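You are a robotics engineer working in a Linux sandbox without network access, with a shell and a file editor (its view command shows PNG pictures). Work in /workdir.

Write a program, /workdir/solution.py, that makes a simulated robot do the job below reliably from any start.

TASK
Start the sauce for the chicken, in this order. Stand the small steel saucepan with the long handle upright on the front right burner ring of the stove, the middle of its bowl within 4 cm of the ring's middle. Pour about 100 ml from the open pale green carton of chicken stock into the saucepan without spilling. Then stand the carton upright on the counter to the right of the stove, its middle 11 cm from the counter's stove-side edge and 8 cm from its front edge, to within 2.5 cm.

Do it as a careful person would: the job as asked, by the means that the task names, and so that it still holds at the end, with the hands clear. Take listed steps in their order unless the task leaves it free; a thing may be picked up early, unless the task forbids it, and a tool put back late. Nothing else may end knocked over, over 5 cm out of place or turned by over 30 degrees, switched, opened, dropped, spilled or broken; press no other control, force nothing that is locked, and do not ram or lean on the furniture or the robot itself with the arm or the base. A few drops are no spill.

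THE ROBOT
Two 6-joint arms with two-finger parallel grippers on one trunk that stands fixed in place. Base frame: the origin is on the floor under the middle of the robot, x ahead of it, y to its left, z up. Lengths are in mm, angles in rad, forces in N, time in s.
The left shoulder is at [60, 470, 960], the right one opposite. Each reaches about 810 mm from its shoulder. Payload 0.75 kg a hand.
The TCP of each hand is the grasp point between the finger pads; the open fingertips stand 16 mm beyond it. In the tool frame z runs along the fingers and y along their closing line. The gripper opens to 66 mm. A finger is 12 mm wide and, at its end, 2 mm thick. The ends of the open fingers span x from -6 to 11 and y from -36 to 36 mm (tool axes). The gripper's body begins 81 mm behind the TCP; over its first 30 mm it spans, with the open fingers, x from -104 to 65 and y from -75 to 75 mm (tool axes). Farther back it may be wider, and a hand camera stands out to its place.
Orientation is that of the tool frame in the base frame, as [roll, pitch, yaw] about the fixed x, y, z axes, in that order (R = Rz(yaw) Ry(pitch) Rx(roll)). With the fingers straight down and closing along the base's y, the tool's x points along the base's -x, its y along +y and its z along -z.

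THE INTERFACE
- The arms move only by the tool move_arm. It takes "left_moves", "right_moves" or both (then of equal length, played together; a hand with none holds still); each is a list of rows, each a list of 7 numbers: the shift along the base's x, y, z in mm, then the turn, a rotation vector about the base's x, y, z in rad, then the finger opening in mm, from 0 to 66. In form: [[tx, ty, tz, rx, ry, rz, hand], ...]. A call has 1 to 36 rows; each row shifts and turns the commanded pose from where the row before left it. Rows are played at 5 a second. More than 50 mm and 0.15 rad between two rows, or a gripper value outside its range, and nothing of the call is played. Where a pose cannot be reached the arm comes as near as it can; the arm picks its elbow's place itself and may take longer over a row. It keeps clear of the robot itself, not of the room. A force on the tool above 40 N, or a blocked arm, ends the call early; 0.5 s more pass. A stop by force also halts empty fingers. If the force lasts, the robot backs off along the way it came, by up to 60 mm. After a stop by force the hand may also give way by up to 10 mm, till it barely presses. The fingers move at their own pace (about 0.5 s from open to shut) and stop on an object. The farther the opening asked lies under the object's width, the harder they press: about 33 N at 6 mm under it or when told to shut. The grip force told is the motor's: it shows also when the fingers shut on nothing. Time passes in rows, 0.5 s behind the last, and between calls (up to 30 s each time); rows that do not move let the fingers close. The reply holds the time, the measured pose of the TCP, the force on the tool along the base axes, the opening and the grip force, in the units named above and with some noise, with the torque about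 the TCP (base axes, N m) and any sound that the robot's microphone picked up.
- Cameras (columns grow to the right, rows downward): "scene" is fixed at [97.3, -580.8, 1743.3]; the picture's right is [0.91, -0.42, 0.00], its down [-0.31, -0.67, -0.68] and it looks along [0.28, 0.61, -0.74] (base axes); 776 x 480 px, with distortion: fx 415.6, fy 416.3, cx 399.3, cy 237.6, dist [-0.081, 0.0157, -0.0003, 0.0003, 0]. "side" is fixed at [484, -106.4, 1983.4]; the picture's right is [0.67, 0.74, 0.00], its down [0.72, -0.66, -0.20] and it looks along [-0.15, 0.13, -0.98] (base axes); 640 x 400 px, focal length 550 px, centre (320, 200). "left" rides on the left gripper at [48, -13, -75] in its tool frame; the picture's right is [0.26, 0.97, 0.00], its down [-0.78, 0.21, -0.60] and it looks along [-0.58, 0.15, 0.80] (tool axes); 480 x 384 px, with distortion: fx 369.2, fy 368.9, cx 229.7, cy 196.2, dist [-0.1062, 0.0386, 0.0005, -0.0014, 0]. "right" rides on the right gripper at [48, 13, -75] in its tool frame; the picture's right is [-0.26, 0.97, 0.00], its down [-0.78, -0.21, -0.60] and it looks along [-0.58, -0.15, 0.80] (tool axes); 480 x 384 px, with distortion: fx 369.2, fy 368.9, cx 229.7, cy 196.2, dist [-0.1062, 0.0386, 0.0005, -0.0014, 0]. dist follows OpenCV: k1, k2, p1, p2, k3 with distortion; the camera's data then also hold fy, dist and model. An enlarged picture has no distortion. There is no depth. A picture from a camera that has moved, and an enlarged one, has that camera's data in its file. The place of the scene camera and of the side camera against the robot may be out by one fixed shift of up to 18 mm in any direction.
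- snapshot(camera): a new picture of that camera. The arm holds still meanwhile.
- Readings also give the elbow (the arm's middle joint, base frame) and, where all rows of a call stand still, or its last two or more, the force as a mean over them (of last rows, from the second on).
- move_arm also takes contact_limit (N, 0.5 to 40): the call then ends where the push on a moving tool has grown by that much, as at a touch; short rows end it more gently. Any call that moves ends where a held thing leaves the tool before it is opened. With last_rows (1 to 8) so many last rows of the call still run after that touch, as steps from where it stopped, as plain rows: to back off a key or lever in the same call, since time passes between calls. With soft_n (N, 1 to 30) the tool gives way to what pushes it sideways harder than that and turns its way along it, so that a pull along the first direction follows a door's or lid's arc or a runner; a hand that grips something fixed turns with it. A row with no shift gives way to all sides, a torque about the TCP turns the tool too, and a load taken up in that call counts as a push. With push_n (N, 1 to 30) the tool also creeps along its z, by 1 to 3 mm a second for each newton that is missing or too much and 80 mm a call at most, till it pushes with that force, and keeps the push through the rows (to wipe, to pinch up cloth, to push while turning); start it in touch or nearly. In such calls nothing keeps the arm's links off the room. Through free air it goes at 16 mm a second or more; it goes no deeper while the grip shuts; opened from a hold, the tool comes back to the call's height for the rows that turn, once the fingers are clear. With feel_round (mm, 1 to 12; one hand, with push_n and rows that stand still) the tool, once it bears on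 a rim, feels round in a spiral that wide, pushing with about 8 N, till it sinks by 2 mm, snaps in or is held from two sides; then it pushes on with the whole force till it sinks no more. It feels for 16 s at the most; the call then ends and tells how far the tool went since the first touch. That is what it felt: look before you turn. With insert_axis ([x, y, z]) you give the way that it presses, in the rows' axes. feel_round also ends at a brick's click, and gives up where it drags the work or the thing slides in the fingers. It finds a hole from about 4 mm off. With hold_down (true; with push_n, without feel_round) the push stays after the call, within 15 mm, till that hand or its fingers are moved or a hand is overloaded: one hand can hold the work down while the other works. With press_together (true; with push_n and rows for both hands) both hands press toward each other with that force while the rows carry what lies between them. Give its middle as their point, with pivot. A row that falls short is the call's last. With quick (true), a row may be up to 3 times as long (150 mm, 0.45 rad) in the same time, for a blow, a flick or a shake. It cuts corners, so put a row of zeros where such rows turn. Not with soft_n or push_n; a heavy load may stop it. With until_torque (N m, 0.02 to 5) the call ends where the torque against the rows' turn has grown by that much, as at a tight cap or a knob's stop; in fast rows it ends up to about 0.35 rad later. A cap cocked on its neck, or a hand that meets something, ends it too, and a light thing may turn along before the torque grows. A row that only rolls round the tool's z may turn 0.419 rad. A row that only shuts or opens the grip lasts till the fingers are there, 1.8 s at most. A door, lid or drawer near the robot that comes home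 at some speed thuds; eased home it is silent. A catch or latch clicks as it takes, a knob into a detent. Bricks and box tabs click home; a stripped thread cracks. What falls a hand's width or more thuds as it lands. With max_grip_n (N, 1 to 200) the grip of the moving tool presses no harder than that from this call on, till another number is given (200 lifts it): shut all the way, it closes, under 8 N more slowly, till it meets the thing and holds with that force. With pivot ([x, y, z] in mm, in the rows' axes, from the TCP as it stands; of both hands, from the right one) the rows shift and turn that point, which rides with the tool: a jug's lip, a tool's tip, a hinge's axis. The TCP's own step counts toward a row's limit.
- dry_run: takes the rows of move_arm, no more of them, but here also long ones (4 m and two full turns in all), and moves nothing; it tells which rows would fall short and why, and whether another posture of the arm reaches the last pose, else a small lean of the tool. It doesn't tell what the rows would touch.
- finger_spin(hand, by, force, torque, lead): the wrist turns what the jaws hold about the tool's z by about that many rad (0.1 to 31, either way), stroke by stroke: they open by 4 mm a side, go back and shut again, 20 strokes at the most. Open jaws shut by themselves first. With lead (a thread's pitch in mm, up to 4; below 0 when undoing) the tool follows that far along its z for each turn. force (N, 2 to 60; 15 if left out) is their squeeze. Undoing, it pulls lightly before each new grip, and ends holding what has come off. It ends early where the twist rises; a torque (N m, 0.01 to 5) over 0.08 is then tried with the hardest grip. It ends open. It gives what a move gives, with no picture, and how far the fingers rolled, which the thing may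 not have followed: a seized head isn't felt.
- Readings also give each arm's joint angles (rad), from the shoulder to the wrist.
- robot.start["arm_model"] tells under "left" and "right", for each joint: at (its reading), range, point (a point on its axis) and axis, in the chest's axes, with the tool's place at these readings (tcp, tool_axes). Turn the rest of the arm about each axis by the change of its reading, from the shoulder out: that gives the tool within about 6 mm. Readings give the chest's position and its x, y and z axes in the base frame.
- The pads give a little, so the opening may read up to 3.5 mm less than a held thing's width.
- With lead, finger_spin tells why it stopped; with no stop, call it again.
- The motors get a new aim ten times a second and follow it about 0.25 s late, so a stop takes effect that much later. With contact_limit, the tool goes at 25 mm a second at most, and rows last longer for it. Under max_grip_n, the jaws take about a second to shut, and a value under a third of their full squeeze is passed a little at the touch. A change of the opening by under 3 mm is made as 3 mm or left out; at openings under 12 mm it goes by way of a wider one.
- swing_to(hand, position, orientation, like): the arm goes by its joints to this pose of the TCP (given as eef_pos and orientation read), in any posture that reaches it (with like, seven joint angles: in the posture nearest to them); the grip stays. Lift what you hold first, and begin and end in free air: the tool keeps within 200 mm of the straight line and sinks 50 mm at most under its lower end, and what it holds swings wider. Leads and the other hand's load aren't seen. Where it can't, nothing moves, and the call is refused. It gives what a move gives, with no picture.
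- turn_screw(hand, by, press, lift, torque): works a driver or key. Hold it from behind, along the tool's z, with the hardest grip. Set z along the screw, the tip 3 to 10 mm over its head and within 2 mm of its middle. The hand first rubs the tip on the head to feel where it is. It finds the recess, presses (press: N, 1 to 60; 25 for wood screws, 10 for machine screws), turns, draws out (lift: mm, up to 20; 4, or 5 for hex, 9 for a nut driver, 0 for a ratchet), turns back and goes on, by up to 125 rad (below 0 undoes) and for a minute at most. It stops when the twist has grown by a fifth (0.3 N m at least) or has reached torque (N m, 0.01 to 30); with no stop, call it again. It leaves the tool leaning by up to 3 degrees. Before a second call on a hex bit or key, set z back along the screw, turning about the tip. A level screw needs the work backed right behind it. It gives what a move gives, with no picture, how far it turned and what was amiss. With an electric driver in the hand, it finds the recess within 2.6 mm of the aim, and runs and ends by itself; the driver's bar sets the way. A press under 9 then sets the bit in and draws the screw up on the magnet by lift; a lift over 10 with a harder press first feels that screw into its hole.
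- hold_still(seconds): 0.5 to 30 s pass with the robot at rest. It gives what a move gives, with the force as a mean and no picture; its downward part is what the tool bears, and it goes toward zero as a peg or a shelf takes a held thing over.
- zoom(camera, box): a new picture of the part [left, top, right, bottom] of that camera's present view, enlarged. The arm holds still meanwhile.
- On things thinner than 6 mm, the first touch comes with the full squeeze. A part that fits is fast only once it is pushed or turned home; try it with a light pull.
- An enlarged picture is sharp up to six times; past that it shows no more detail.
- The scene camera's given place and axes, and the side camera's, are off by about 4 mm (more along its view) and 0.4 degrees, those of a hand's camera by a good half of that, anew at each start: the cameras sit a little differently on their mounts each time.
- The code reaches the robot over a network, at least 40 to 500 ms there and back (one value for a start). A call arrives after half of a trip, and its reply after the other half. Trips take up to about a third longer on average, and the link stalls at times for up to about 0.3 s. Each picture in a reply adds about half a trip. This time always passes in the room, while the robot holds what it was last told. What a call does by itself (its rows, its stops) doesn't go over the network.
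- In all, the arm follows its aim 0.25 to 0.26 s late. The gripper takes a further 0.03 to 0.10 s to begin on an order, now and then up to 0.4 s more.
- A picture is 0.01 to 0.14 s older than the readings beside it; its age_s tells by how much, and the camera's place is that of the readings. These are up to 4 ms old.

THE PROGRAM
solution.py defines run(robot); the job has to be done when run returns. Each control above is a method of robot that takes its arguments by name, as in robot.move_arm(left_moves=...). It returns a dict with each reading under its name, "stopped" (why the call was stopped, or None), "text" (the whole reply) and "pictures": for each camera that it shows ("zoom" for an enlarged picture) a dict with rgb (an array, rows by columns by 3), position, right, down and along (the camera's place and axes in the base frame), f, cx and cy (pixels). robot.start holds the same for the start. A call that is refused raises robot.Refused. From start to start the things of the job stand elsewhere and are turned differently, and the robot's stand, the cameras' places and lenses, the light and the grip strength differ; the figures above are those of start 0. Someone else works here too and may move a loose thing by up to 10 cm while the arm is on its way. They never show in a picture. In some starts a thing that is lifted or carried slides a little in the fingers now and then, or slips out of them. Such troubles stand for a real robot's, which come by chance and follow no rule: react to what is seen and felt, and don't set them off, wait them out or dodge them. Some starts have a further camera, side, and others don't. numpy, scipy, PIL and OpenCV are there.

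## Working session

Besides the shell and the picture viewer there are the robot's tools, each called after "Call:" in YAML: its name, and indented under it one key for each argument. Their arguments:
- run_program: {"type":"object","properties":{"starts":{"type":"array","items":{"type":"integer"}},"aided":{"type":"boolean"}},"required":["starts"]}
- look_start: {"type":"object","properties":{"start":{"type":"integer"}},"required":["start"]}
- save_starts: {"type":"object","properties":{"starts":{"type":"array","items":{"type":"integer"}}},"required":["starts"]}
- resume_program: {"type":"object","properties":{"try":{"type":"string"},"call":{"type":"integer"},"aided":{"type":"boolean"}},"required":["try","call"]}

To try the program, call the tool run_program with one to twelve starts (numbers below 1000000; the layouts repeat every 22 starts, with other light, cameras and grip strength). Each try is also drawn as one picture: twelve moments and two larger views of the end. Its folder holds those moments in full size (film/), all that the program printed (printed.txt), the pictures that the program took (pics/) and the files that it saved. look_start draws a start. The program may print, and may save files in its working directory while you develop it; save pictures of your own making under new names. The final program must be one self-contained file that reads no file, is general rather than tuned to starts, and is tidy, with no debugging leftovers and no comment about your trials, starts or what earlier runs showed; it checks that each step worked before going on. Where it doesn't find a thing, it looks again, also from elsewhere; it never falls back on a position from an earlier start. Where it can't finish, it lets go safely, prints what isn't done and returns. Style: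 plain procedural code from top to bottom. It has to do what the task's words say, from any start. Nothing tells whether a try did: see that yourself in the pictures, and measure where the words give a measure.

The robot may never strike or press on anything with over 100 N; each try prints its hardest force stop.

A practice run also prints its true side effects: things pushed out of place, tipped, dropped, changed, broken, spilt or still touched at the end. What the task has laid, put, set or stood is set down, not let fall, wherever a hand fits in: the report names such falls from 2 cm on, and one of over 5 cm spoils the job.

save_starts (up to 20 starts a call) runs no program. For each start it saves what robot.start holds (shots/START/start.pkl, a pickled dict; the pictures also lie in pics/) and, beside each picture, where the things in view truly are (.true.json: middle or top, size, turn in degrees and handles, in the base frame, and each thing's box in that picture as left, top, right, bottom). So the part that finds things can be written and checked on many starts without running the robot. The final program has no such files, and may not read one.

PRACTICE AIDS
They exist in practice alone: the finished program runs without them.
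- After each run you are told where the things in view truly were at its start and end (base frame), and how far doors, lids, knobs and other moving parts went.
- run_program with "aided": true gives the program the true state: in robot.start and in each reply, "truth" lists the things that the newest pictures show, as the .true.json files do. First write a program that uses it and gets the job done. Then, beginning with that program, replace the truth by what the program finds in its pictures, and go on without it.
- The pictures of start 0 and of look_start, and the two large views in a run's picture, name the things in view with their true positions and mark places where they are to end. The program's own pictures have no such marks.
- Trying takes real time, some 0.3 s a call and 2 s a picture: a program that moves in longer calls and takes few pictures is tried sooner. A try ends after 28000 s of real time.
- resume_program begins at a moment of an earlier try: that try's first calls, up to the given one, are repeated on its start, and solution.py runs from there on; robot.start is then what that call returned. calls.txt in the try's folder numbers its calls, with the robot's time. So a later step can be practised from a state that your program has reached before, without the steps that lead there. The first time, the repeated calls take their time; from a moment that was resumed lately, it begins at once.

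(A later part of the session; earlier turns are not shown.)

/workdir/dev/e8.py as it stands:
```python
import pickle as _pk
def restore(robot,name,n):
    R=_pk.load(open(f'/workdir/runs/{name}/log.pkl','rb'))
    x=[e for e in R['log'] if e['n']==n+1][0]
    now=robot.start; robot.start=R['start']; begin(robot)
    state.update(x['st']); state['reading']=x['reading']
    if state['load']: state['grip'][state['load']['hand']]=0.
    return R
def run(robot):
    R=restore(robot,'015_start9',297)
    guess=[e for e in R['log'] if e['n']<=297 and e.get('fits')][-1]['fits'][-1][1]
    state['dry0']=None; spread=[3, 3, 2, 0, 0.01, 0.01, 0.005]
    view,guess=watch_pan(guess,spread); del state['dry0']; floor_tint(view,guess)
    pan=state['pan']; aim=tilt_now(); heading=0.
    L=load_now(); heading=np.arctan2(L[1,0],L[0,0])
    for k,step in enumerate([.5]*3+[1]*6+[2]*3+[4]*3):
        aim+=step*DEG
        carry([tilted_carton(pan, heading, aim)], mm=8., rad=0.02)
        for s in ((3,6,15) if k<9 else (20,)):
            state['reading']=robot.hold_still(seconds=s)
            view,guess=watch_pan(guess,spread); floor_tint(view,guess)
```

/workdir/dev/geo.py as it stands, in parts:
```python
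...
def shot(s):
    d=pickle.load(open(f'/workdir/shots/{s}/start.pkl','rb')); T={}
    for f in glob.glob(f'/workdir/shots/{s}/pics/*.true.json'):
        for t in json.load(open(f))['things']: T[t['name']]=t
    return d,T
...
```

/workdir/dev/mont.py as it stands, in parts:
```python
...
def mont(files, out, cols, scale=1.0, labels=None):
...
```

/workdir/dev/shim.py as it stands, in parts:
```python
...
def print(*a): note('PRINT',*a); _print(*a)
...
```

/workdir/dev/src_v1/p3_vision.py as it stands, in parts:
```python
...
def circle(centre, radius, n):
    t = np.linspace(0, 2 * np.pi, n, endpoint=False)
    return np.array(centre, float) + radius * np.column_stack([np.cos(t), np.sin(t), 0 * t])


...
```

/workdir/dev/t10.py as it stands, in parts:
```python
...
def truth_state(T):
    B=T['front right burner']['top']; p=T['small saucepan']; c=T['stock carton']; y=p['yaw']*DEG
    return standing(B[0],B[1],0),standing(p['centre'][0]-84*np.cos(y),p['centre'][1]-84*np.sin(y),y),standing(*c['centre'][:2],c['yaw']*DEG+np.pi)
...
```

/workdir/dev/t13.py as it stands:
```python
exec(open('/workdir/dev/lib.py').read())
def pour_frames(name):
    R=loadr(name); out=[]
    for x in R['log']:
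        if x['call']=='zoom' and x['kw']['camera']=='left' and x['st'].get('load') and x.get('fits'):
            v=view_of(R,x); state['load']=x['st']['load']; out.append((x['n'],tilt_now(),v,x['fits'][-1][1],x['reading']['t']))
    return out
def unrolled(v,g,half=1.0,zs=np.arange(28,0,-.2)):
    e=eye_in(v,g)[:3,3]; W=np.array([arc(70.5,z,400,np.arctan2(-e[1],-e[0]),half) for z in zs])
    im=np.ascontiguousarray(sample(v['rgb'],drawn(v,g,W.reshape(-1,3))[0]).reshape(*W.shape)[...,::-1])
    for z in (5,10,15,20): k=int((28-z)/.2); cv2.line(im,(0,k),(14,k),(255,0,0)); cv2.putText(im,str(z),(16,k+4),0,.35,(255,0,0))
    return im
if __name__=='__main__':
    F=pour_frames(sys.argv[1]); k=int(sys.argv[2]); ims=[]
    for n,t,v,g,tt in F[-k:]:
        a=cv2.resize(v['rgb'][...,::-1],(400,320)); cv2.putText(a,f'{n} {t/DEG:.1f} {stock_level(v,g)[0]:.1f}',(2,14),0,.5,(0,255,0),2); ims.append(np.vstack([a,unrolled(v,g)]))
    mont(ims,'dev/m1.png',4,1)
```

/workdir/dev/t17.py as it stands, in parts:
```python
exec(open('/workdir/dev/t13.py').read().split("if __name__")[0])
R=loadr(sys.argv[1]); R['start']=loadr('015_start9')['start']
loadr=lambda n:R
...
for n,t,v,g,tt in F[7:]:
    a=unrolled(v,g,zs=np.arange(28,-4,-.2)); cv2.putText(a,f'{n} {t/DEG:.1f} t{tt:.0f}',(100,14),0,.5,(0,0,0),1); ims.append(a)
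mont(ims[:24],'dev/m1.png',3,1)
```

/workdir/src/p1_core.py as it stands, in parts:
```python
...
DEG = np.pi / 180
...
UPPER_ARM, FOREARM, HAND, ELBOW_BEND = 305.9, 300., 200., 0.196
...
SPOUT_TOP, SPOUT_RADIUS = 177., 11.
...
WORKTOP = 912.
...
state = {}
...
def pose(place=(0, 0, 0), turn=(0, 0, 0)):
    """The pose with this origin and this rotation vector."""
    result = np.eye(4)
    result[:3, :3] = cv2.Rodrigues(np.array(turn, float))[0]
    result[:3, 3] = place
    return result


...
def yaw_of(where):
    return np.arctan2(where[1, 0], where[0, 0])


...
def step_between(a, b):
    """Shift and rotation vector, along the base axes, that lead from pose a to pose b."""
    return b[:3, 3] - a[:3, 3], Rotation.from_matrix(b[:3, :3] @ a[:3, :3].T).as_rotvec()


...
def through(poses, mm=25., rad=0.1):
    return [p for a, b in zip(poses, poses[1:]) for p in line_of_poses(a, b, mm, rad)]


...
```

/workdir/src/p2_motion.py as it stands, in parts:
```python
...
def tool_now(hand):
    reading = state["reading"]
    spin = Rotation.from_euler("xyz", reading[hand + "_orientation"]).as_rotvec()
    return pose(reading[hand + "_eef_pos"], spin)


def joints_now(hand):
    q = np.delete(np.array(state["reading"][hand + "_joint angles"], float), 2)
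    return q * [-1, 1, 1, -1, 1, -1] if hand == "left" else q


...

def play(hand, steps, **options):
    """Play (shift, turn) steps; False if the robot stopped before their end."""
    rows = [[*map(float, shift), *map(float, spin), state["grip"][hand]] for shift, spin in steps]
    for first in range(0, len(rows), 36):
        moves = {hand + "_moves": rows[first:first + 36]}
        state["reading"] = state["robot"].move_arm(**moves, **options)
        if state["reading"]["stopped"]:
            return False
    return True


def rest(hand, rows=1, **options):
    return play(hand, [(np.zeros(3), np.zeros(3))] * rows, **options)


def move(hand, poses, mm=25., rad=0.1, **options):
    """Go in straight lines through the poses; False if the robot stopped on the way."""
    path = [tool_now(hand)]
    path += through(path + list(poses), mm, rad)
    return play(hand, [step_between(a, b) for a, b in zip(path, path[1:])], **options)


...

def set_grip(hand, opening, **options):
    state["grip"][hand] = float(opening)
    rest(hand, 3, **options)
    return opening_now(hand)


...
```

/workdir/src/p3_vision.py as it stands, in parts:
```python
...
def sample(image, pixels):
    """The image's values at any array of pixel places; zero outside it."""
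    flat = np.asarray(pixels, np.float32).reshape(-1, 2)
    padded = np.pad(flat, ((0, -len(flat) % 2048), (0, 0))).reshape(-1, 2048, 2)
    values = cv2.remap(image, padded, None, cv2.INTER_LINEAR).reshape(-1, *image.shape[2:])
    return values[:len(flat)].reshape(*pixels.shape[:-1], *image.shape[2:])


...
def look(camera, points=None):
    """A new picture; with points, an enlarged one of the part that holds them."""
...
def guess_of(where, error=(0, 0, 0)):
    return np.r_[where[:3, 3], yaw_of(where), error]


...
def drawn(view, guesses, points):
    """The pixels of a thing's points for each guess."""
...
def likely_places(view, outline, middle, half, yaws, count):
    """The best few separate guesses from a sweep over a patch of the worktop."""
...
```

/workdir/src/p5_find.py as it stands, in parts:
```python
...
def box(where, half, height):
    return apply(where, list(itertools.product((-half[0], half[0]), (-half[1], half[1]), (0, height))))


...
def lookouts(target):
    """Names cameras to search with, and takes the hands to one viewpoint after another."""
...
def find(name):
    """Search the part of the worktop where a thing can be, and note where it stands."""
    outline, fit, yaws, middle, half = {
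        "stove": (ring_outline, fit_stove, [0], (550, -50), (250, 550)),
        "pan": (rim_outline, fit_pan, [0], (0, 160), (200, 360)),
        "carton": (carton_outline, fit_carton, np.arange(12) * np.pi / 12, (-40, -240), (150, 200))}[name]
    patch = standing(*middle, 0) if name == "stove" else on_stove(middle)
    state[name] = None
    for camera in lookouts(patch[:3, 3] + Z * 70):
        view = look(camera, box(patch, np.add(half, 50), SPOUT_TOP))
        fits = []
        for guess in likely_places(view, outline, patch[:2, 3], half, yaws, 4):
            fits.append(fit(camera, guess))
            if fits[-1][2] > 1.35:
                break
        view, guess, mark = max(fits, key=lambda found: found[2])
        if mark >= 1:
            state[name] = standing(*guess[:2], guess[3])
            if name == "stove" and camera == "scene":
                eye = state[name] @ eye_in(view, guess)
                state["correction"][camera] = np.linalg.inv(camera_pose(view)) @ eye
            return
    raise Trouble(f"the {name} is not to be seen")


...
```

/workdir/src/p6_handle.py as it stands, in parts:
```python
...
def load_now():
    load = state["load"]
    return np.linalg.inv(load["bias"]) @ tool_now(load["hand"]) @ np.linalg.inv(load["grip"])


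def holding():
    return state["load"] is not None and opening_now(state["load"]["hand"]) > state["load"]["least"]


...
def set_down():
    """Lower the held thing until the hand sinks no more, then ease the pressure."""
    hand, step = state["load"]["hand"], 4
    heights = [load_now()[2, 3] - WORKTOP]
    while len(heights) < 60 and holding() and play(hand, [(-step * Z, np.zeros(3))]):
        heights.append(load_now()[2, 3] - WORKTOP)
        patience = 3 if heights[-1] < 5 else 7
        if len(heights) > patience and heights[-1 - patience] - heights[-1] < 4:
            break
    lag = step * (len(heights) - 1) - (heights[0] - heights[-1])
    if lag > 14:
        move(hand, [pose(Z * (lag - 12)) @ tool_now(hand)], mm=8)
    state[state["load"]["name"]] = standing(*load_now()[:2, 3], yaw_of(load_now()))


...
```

View /workdir/dev/m1.png

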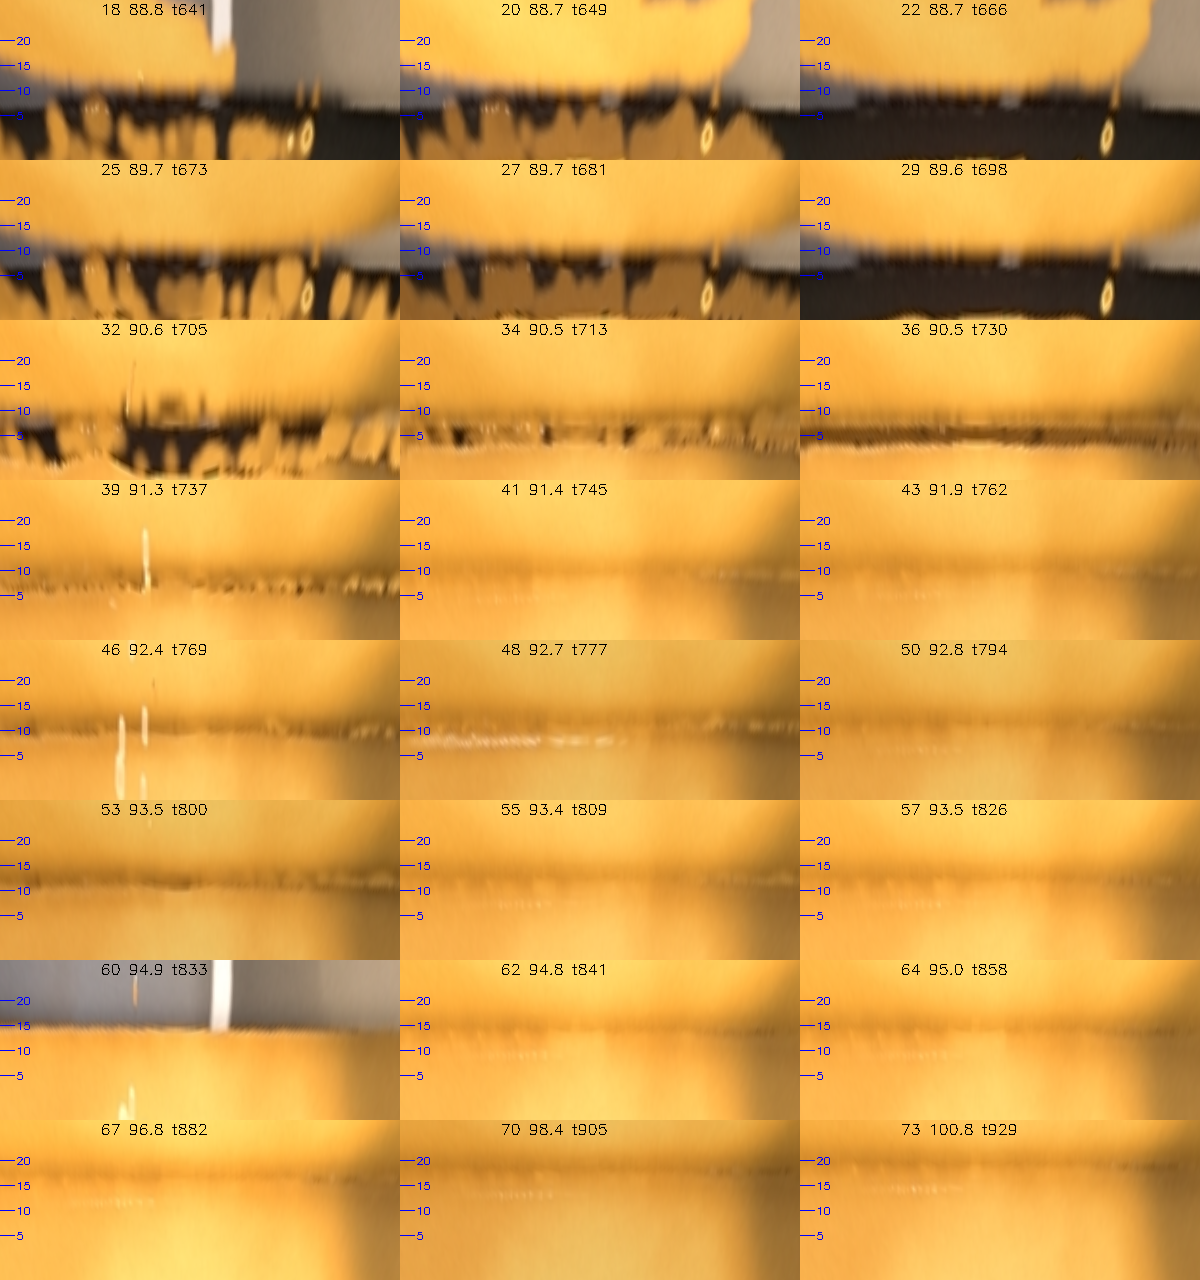

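```bash
cd /workdir; export OMP_NUM_THREADS=1; cat > dev/t18.py <<'E'
exec(open('/workdir/dev/t13.py').read().split("if __name__")[0])
R=loadr('016_start9'); R['start']=loadr('015_start9')['start']
loadr=lambda n:R
F=pour_frames(''); ims=[]
def topview(v,g,z=8,s=2.5):
    xs,ys=np.meshgrid(np.arange(-80,80,1/s),np.arange(80,-80,-1/s)); P=np.c_[xs.ravel(),ys.ravel(),np.full(xs.size,z)]
    im=np.ascontiguousarray(sample(v['rgb'],drawn(v,g,P)[0]).reshape(*xs.shape,3)[...,::-1])
    for r in (20,40,60,70.5): 
        for a in np.arange(0,6.28,.1): cv2.circle(im,(int((80+r*np.cos(a))*s),int((80+r*np.sin(a))*s)),1,(255,0,0),-1)
    return im
if __name__=='__main__':
  for n,t,v,g,tt in F:
    if n in (4,6,8,11,13,15,18,22,25,29,32,36):
        a=topview(v,g); cv2.putText(a,f'{n} {t/DEG:.1f} t{tt:.0f}',(5,14),0,.5,(0,255,0),2); ims.append(a)
  mont(ims,'dev/m1.png',4,1)
E
python3 dev/t18.py
```

```text
(no output)
```

View /workdir/dev/m1.png

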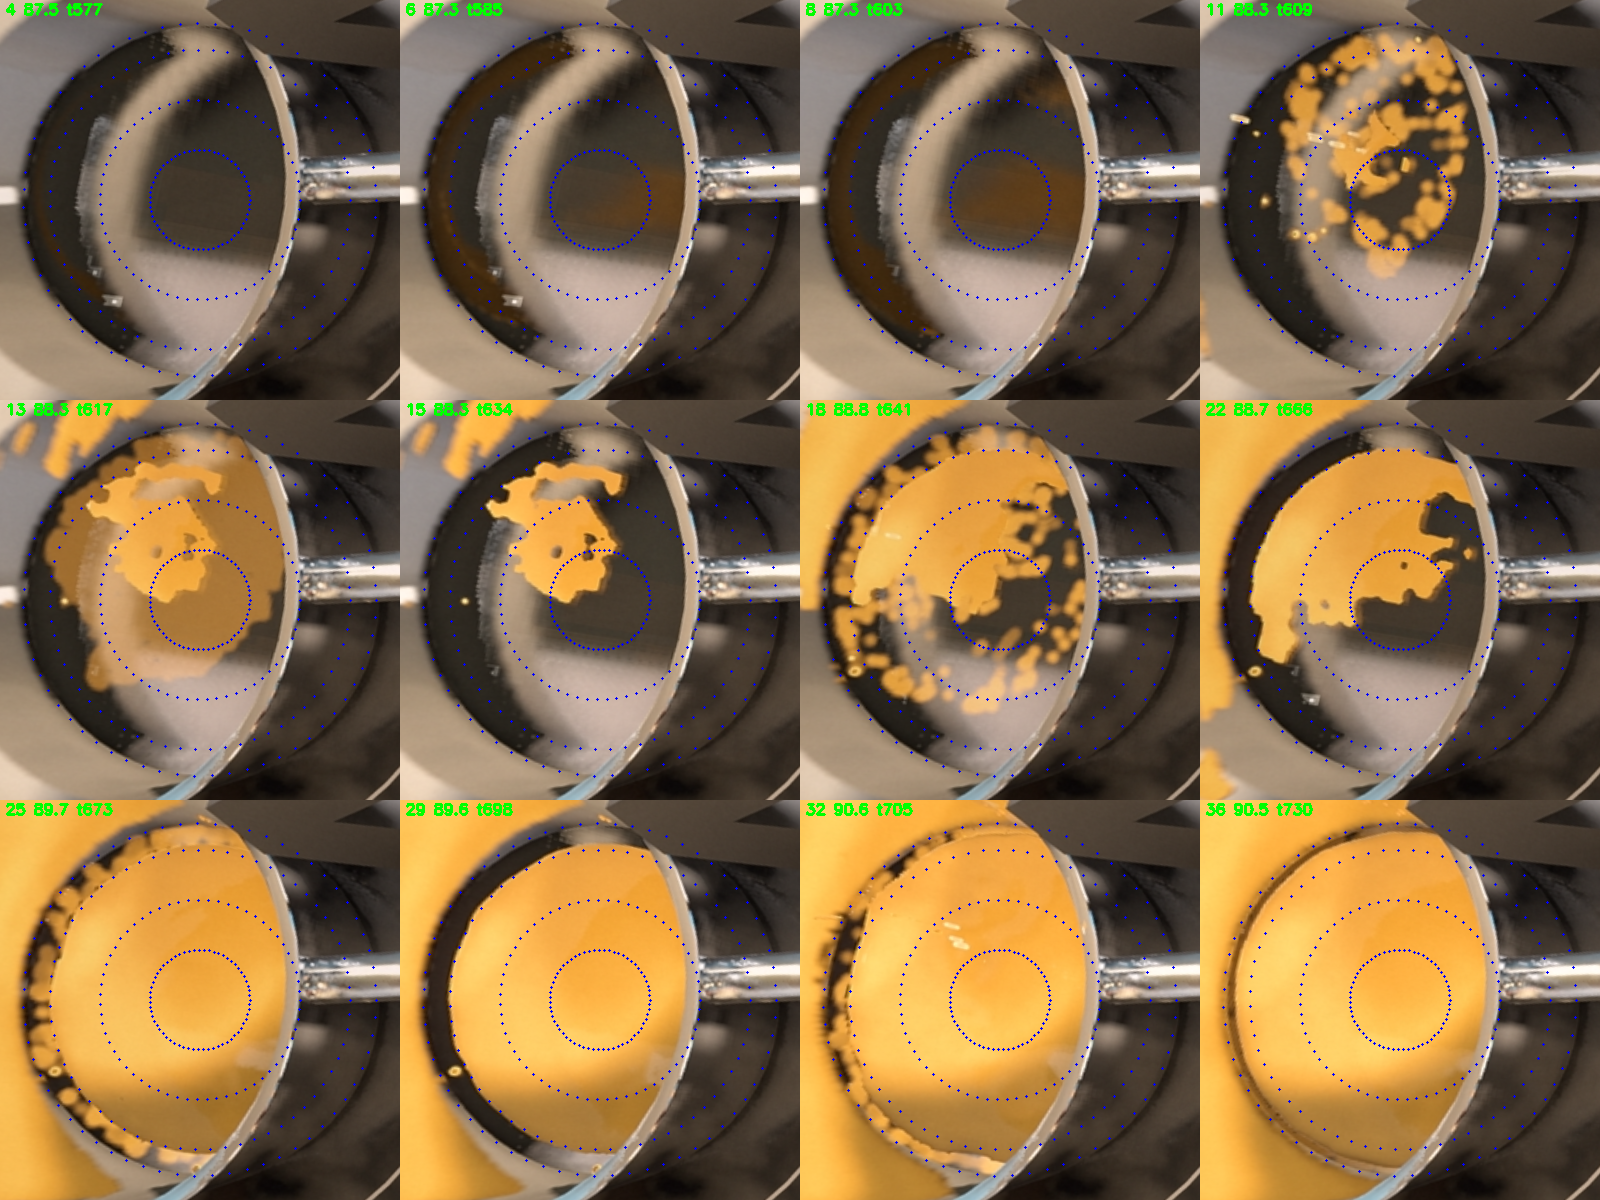

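```bash
cd /workdir; export OMP_NUM_THREADS=1
ls -la --time-style=full-iso runs/016_start9 runs/015_start* dev/e8.py | cut -c24-; ls -la --time-style=full-iso runs/016_start9/pics | sed -n '4,6p;$p' | cut -c24-; ls runs/015_start9/film; ls runs/015_start9/pics | head -60 | tr '\n' ' '
```

```text
t 1046 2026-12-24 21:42:07.773252984 +0000 dev/e8.py



nt     4096 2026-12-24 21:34:19.481274015 +0000 .
nt     4096 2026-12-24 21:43:44.017248662 +0000 ..
nt     6669 1970-01-01 00:00:00.000000000 +0000 calls.txt
nt     4096 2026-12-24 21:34:19.445274017 +0000 film
nt  1642480 1970-01-01 00:00:00.000000000 +0000 film.png
nt 63114292 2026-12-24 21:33:26.169276409 +0000 log.pkl
nt     5066 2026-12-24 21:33:26.174639846 +0000 notes.txt
nt     4096 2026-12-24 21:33:25.622722501 +0000 pics
nt       34 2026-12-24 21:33:26.069276414 +0000 printed.txt
nt    55993 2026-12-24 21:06:11.847946533 +0000 solution.py



nt      4096 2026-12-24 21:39:23.109260379 +0000 .
nt      4096 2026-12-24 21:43:44.017248662 +0000 ..
nt      6931 1970-01-01 00:00:00.000000000 +0000 calls.txt
nt      4096 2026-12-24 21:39:23.061260381 +0000 film
nt   1440020 1970-01-01 00:00:00.000000000 +0000 film.png
nt 124071271 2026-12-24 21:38:07.909263756 +0000 log.pkl
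nt     11395 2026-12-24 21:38:07.926427048 +0000 notes.txt
nt     12288 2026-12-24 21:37:48.754081714 +0000 pics
nt       431 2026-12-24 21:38:07.737263764 +0000 printed.txt
nt     55993 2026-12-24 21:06:11.468752144 +0000 solution.py



nt     4096 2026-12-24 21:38:43.761262146 +0000 .
nt     4096 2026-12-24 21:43:44.017248662 +0000 ..
nt     7086 1970-01-01 00:00:00.000000000 +0000 calls.txt
nt     4096 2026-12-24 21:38:43.709262149 +0000 film
nt  1620214 1970-01-01 00:00:00.000000000 +0000 film.png
nt 75033757 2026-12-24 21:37:49.993264561 +0000 log.pkl
nt     5894 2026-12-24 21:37:49.997160795 +0000 notes.txt
nt     4096 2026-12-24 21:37:49.508158660 +0000 pics
nt       34 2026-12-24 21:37:49.897264565 +0000 printed.txt
nt    55993 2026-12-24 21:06:13.269223517 +0000 solution.py



nt     4096 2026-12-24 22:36:50.841105546 +0000 .
nt     4096 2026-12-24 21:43:44.017248662 +0000 ..
nt     7494 1970-01-01 00:00:00.000000000 +0000 calls.txt
nt     4096 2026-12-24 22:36:50.821105546 +0000 film
nt  1472864 1970-01-01 00:00:00.000000000 +0000 film.png
nt 19651122 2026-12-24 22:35:28.781109231 +0000 log.pkl
nt     3141 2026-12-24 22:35:28.788371156 +0000 notes.txt
nt     4096 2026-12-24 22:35:28.120872057 +0000 pics
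nt        0 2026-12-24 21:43:44.361669424 +0000 printed.txt
nt    57109 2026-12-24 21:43:44.021248662 +0000 solution.py
t    201 1970-01-01 00:00:00.000000000 +0000 341_zoom.json
t 238253 1970-01-01 00:00:00.000000000 +0000 341_zoom.png
t    200 1970-01-01 00:00:00.000000000 +0000 342_zoom.json
t 231581 1970-01-01 00:00:00.000000000 +0000 432_zoom.png
00_0s.png
01_34s.png
02_70s.png
03_94s.png
04_117s.png
05_150s.png
06_208s.png
07_257s.png
08_348s.png
09_436s.png
10_567s.png
11_687s.png
000_left.json 000_left.png 000_right.json 000_right.png 000_scene.json 000_scene.png 000_side.json 000_side.png 003_zoom.json 003_zoom.png 005_zoom.json 005_zoom.png 009_right.json 009_right.png 016_right.json 016_right.png 021_zoom.json 021_zoom.png 022_zoom.json 022_zoom.png 023_zoom.json 023_zoom.png 025_zoom.json 025_zoom.png 026_zoom.json 026_zoom.png 027_zoom.json 027_zoom.png 028_zoom.json 028_zoom.png 038_left.json 038_left.png 044_left.json 044_left.png 095_zoom.json 095_zoom.png 096_zoom.json 096_zoom.png 097_zoom.json 097_zoom.png 098_zoom.json 098_zoom.png 099_zoom.json 099_zoom.png 100_zoom.json 100_zoom.png 102_zoom.json 102_zoom.png 103_zoom.json 103_zoom.png 104_zoom.json 104_zoom.png 105_zoom.json 105_zoom.png 109_zoom.json 109_zoom.png 110_zoom.json 110_zoom.png 121_left.json 121_left.png 
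```

View /workdir/runs/015_start9/film.png

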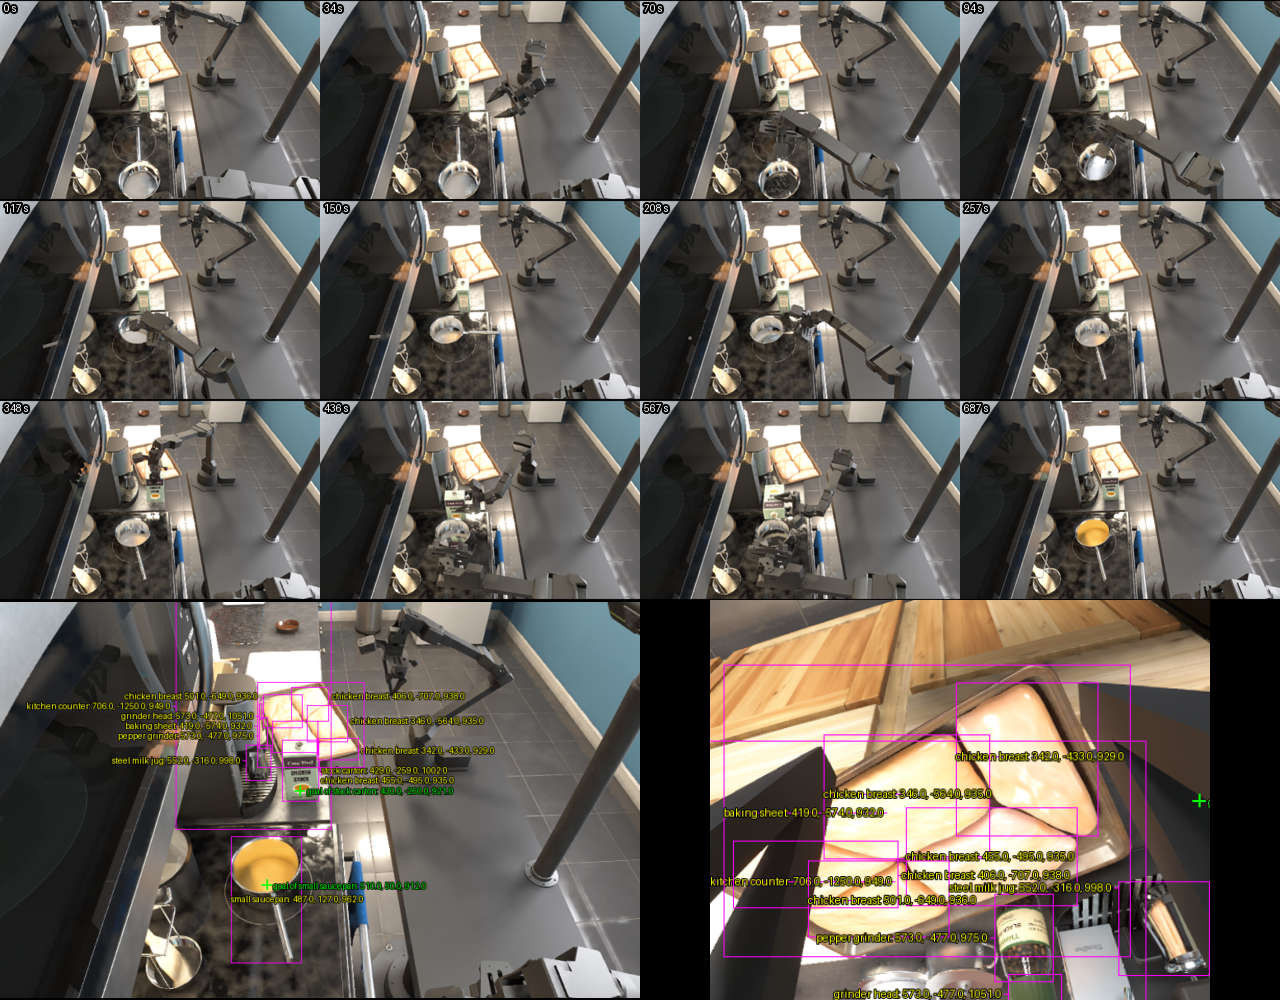

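```bash
cd /workdir; export OMP_NUM_THREADS=1
free -g | head -2; df -h . | tail -1; cp -r src dev/src_v2; python3 - <<'E'
import re
def sub(f,a,b):
    s=open(f).read(); assert s.count(a)==1,(f,a,s.count(a)); open(f,'w').write(s.replace(a,b))
sub('src/p2_motion.py','''def move(hand, poses, mm=25., rad=0.1, **options):
    """Go in straight lines through the poses; False if the robot stopped on the way."""
    path = [tool_now(hand)]
    path += through(path + list(poses), mm, rad)
    return play(hand, [step_between(a, b) for a, b in zip(path, path[1:])], **options)
''','''def move(hand, poses, mm=25., rad=0.1):
    """Go in straight lines through the poses; False if the robot stopped on the way.

    The joints' friction alone can stop a stretched arm, which therefore goes on more slowly.
    """
    for pace in (1, 0.3, 0.15):
        path = [tool_now(hand)]
        path += through(path + poses, pace * mm, pace * rad)
        if play(hand, [step_between(a, b) for a, b in zip(path, path[1:])]):
            return True
        if joints_now(hand)[2] > 1.1:
            break
        steps = np.linalg.norm([step_between(tool_now(hand), p) for p in poses], axis=-1)
        poses = poses[np.argmin(steps @ (1, HAND)):]
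    return False
''')
s=open('src/p2_motion.py').read()
s=s.replace('def play(hand, steps, **options):','def play(hand, steps):').replace('''        moves = {hand + "_moves": rows[first:first + 36]}
        state["reading"] = state["robot"].move_arm(**moves, **options)''','''        state["reading"] = state["robot"].move_arm(**{hand + "_moves": rows[first:first + 36]})''')
s=s.replace('''def rest(hand, rows=1, **options):
    return play(hand, [(np.zeros(3), np.zeros(3))] * rows, **options)
''','''def wait(seconds):
    state["reading"] = state["robot"].hold_still(seconds=seconds)
''').replace('def set_grip(hand, opening, **options):','def set_grip(hand, opening):').replace('    rest(hand, 3, **options)\n','    play(hand, np.zeros((3, 2, 3)))\n')
open('src/p2_motion.py','w').write(s)
sub('src/p6_handle.py','''    """Lower the held thing until the hand sinks no more, then ease the pressure."""
    hand, step = state["load"]["hand"], 4
    heights = [load_now()[2, 3] - WORKTOP]
    while len(heights) < 60 and holding() and play(hand, [(-step * Z, np.zeros(3))]):
        heights.append(load_now()[2, 3] - WORKTOP)
        patience = 3 if heights[-1] < 5 else 7
        if len(heights) > patience and heights[-1 - patience] - heights[-1] < 4:
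            break
''','''    """Lower the held thing until the hand sinks no more, then ease the pressure.

    The pan goes no lower than it stood, because a push on its handle would tip it.
    """
    hand, step = state["load"]["hand"], 4
    lowest = 3 if state["load"]["name"] == "pan" else -25
    heights = [load_now()[2, 3] - WORKTOP]
    while heights[-1] > lowest and holding() and move(hand, [pose(-step * Z) @ tool_now(hand)]):
        heights.append(load_now()[2, 3] - WORKTOP)
        patience = 3 if heights[-1] < 5 else 7
        if len(heights) > patience and heights[-1 - patience] - heights[-1] < 4:
            break
''')
sub('src/p5_find.py','''    state[name] = None
    for camera in lookouts(patch[:3, 3] + Z * 70):
        view = look(camera, box(patch, np.add(half, 50), SPOUT_TOP))
        fits = []
        for guess in likely_places(view, outline, patch[:2, 3], half, yaws, 4):
            fits.append(fit(camera, guess))
            if fits[-1][2] > 1.35:
                break
''','''    last_seen, state[name] = state[name], None
    for camera in lookouts(patch[:3, 3] + Z * 70):
        view = look(camera, box(patch, np.add(half, 50), SPOUT_TOP))
        guesses, fits = likely_places(view, outline, patch[:2, 3], half, yaws, 4), []
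        if last_seen is not None:
            guesses.insert(1, guess_of(last_seen))
        for guess in guesses:
            fits.append(fit(camera, guess))
            if fits[-1][2] > 1.35:
                break
''')
E
cat dev/t10.py | head -20; python3 - <<'E'
exec(open('/workdir/dev/t10.py').read().split("if __name__")[0])
for s in range(22):
    d,T=shot(s); S,P,C=truth_state(T); print(s,S[:2,3],round(np.linalg.norm(S[:2,3]-(60,-470))),(P[:2,3]-S[:2,3]).round(),round(yaw_of(P)/DEG),d['pictures']['scene']['position'])
E
grep -v "mark [12]" runs/015_start3/notes.txt | sed -n '/^272/,/^294/p' | cut -c1-120
```

```text
               total        used        free      shared  buff/cache   available
Mem:               3           0           3           0           0           3
/dev/vda        252G  2.7G   79G   4% /
exec(open('/workdir/dev/lib.py').read())
def truth_state(T):
    B=T['front right burner']['top']; p=T['small saucepan']; c=T['stock carton']; y=p['yaw']*DEG
    return standing(B[0],B[1],0),standing(p['centre'][0]-84*np.cos(y),p['centre'][1]-84*np.sin(y),y),standing(*c['centre'][:2],c['yaw']*DEG+np.pi)
if __name__=='__main__':
  for s in range(int(sys.argv[1]),int(sys.argv[2])):
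    d,T=shot(s)
    class R: start=d
    begin(R); S,P,C=truth_state(T); v=as_view('scene',d['pictures']['scene']); t=time.time()
    c=likely_places(v,ring_outline,(550,-50),(250,550),[0],4)
    f=[locate(v,ring_outline,g,[4,4,8,0,.004,.004,.004]) for g in c]
    print(s,' | '.join(f"{np.linalg.norm(g[:3]-S[:3,3]):.0f} {sh:.2f} {agreement(v,ring_outline,g[None],.7)[0]:.2f}" for g,sh in f),round(time.time()-t,1),flush=True)
0 [510. 100.] 726 [-23. 165.] -87 [  97.3 -580.8 1743.3]
1 [610.   0.] 723 [-101.  188.] -91 [ 185.4 -451.8 1896.9]
2 [510. 100.] 726 [-15. 202.] 87 [  91.9 -598.3 1772.5]
3 [ 510. -100.] 583 [-49. 203.] 93 [ 404.1 -694.5 1706.7]
4 [510. 100.] 726 [-44. 248.] 92 [ 174.3 -536.5 1869. ]
5 [ 510. -100.] 583 [-35. 131.] 85 [ 436.9 -664.6 1741.7]
6 [510. 100.] 726 [-89. 148.] -88 [ 220.5  518.1 1858.4]
7 [510. 100.] 726 [-18. 169.] -94 [ 269.6 -509.7 1878.9]
8 [560. 150.] 796 [  3. 114.] 95 [ 298.4 -568.  1858.6]
9 [510.  50.] 688 [-41. 226.] -86 [ 385.6  630.4 1791.3]
10 [ 460. -350.] 418 [-16. 264.] -93 [  380.7 -1626.6  2054.6]
11 [510. 100.] 726 [-38. 139.] 90 [ 415.6  748.3 1682.1]
12 [510. 100.] 726 [-71. 191.] 94 [ 167.  -472.5 1906.4]
13 [560. -50.] 653 [-36. 248.] -91 [ 480.6 -673.7 1665.6]
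14 [560. -50.] 653 [-76. 278.] -94 [ -79.3 -478.2 1722.4]
15 [ 560. -150.] 594 [-11. 133.] 85 [ 352.6 -754.1 2178.8]
16 [510. 100.] 726 [ 28. 233.] 176 [ 282.9 -711.4 1713.9]
17 [560.  50.] 721 [ -2. 163.] 95 [  87.4 -603.9 1735.8]
18 [560. 150.] 796 [-78.  99.] 89 [ 143.8 -588.8 1785.1]
19 [510. 100.] 726 [ 11. 221.] -86 [ 227.4  602.3 1798. ]
20 [510. 100.] 726 [-94. 132.] 89 [ 306.6  762.5 1650.7]
21 [510. 100.] 726 [-100.  148.] 88 [ 306.6  745.4 1702.6]
272   down from [ -79.1 -310.1   27.4] to [ -77.1 -311.3   -1.4] tilt 2.1
282 FOUND pan [4.2 2. ] 112 true [6.1 5.6]
284    fit_carton scene carton err [177.8 227.9   0.3] 47.1 [-0. -0.  0.] sh 0.45 mark 0.75
285    fit_carton scene carton err [-105.5   91.7   -0. ] 84.9 [ 0. -0. -0.] sh 0.28 mark 0.47
286    fit_carton scene carton err [-94.   37.3   1. ] -59.6 [-0. -0.  0.] sh 0.30 mark 0.50
287    fit_carton scene carton err [-32.3  34.9  -0.2] 23.5 [ 0. -0.  0.] sh 0.39 mark 0.66
292    fit_carton right carton err [-78.9  49.5 -10.1] -3.3 [-2.7  4.   0.1] sh 0.45 mark 0.74
293    fit_carton right carton err [-97.8  50.1   9.9] 4.8 [ 0.1  0.4 -0.1] sh 0.45 mark 0.75
294 FOUND carton [ -74.4 -330. ] -1 true [ -83. -325.]
```

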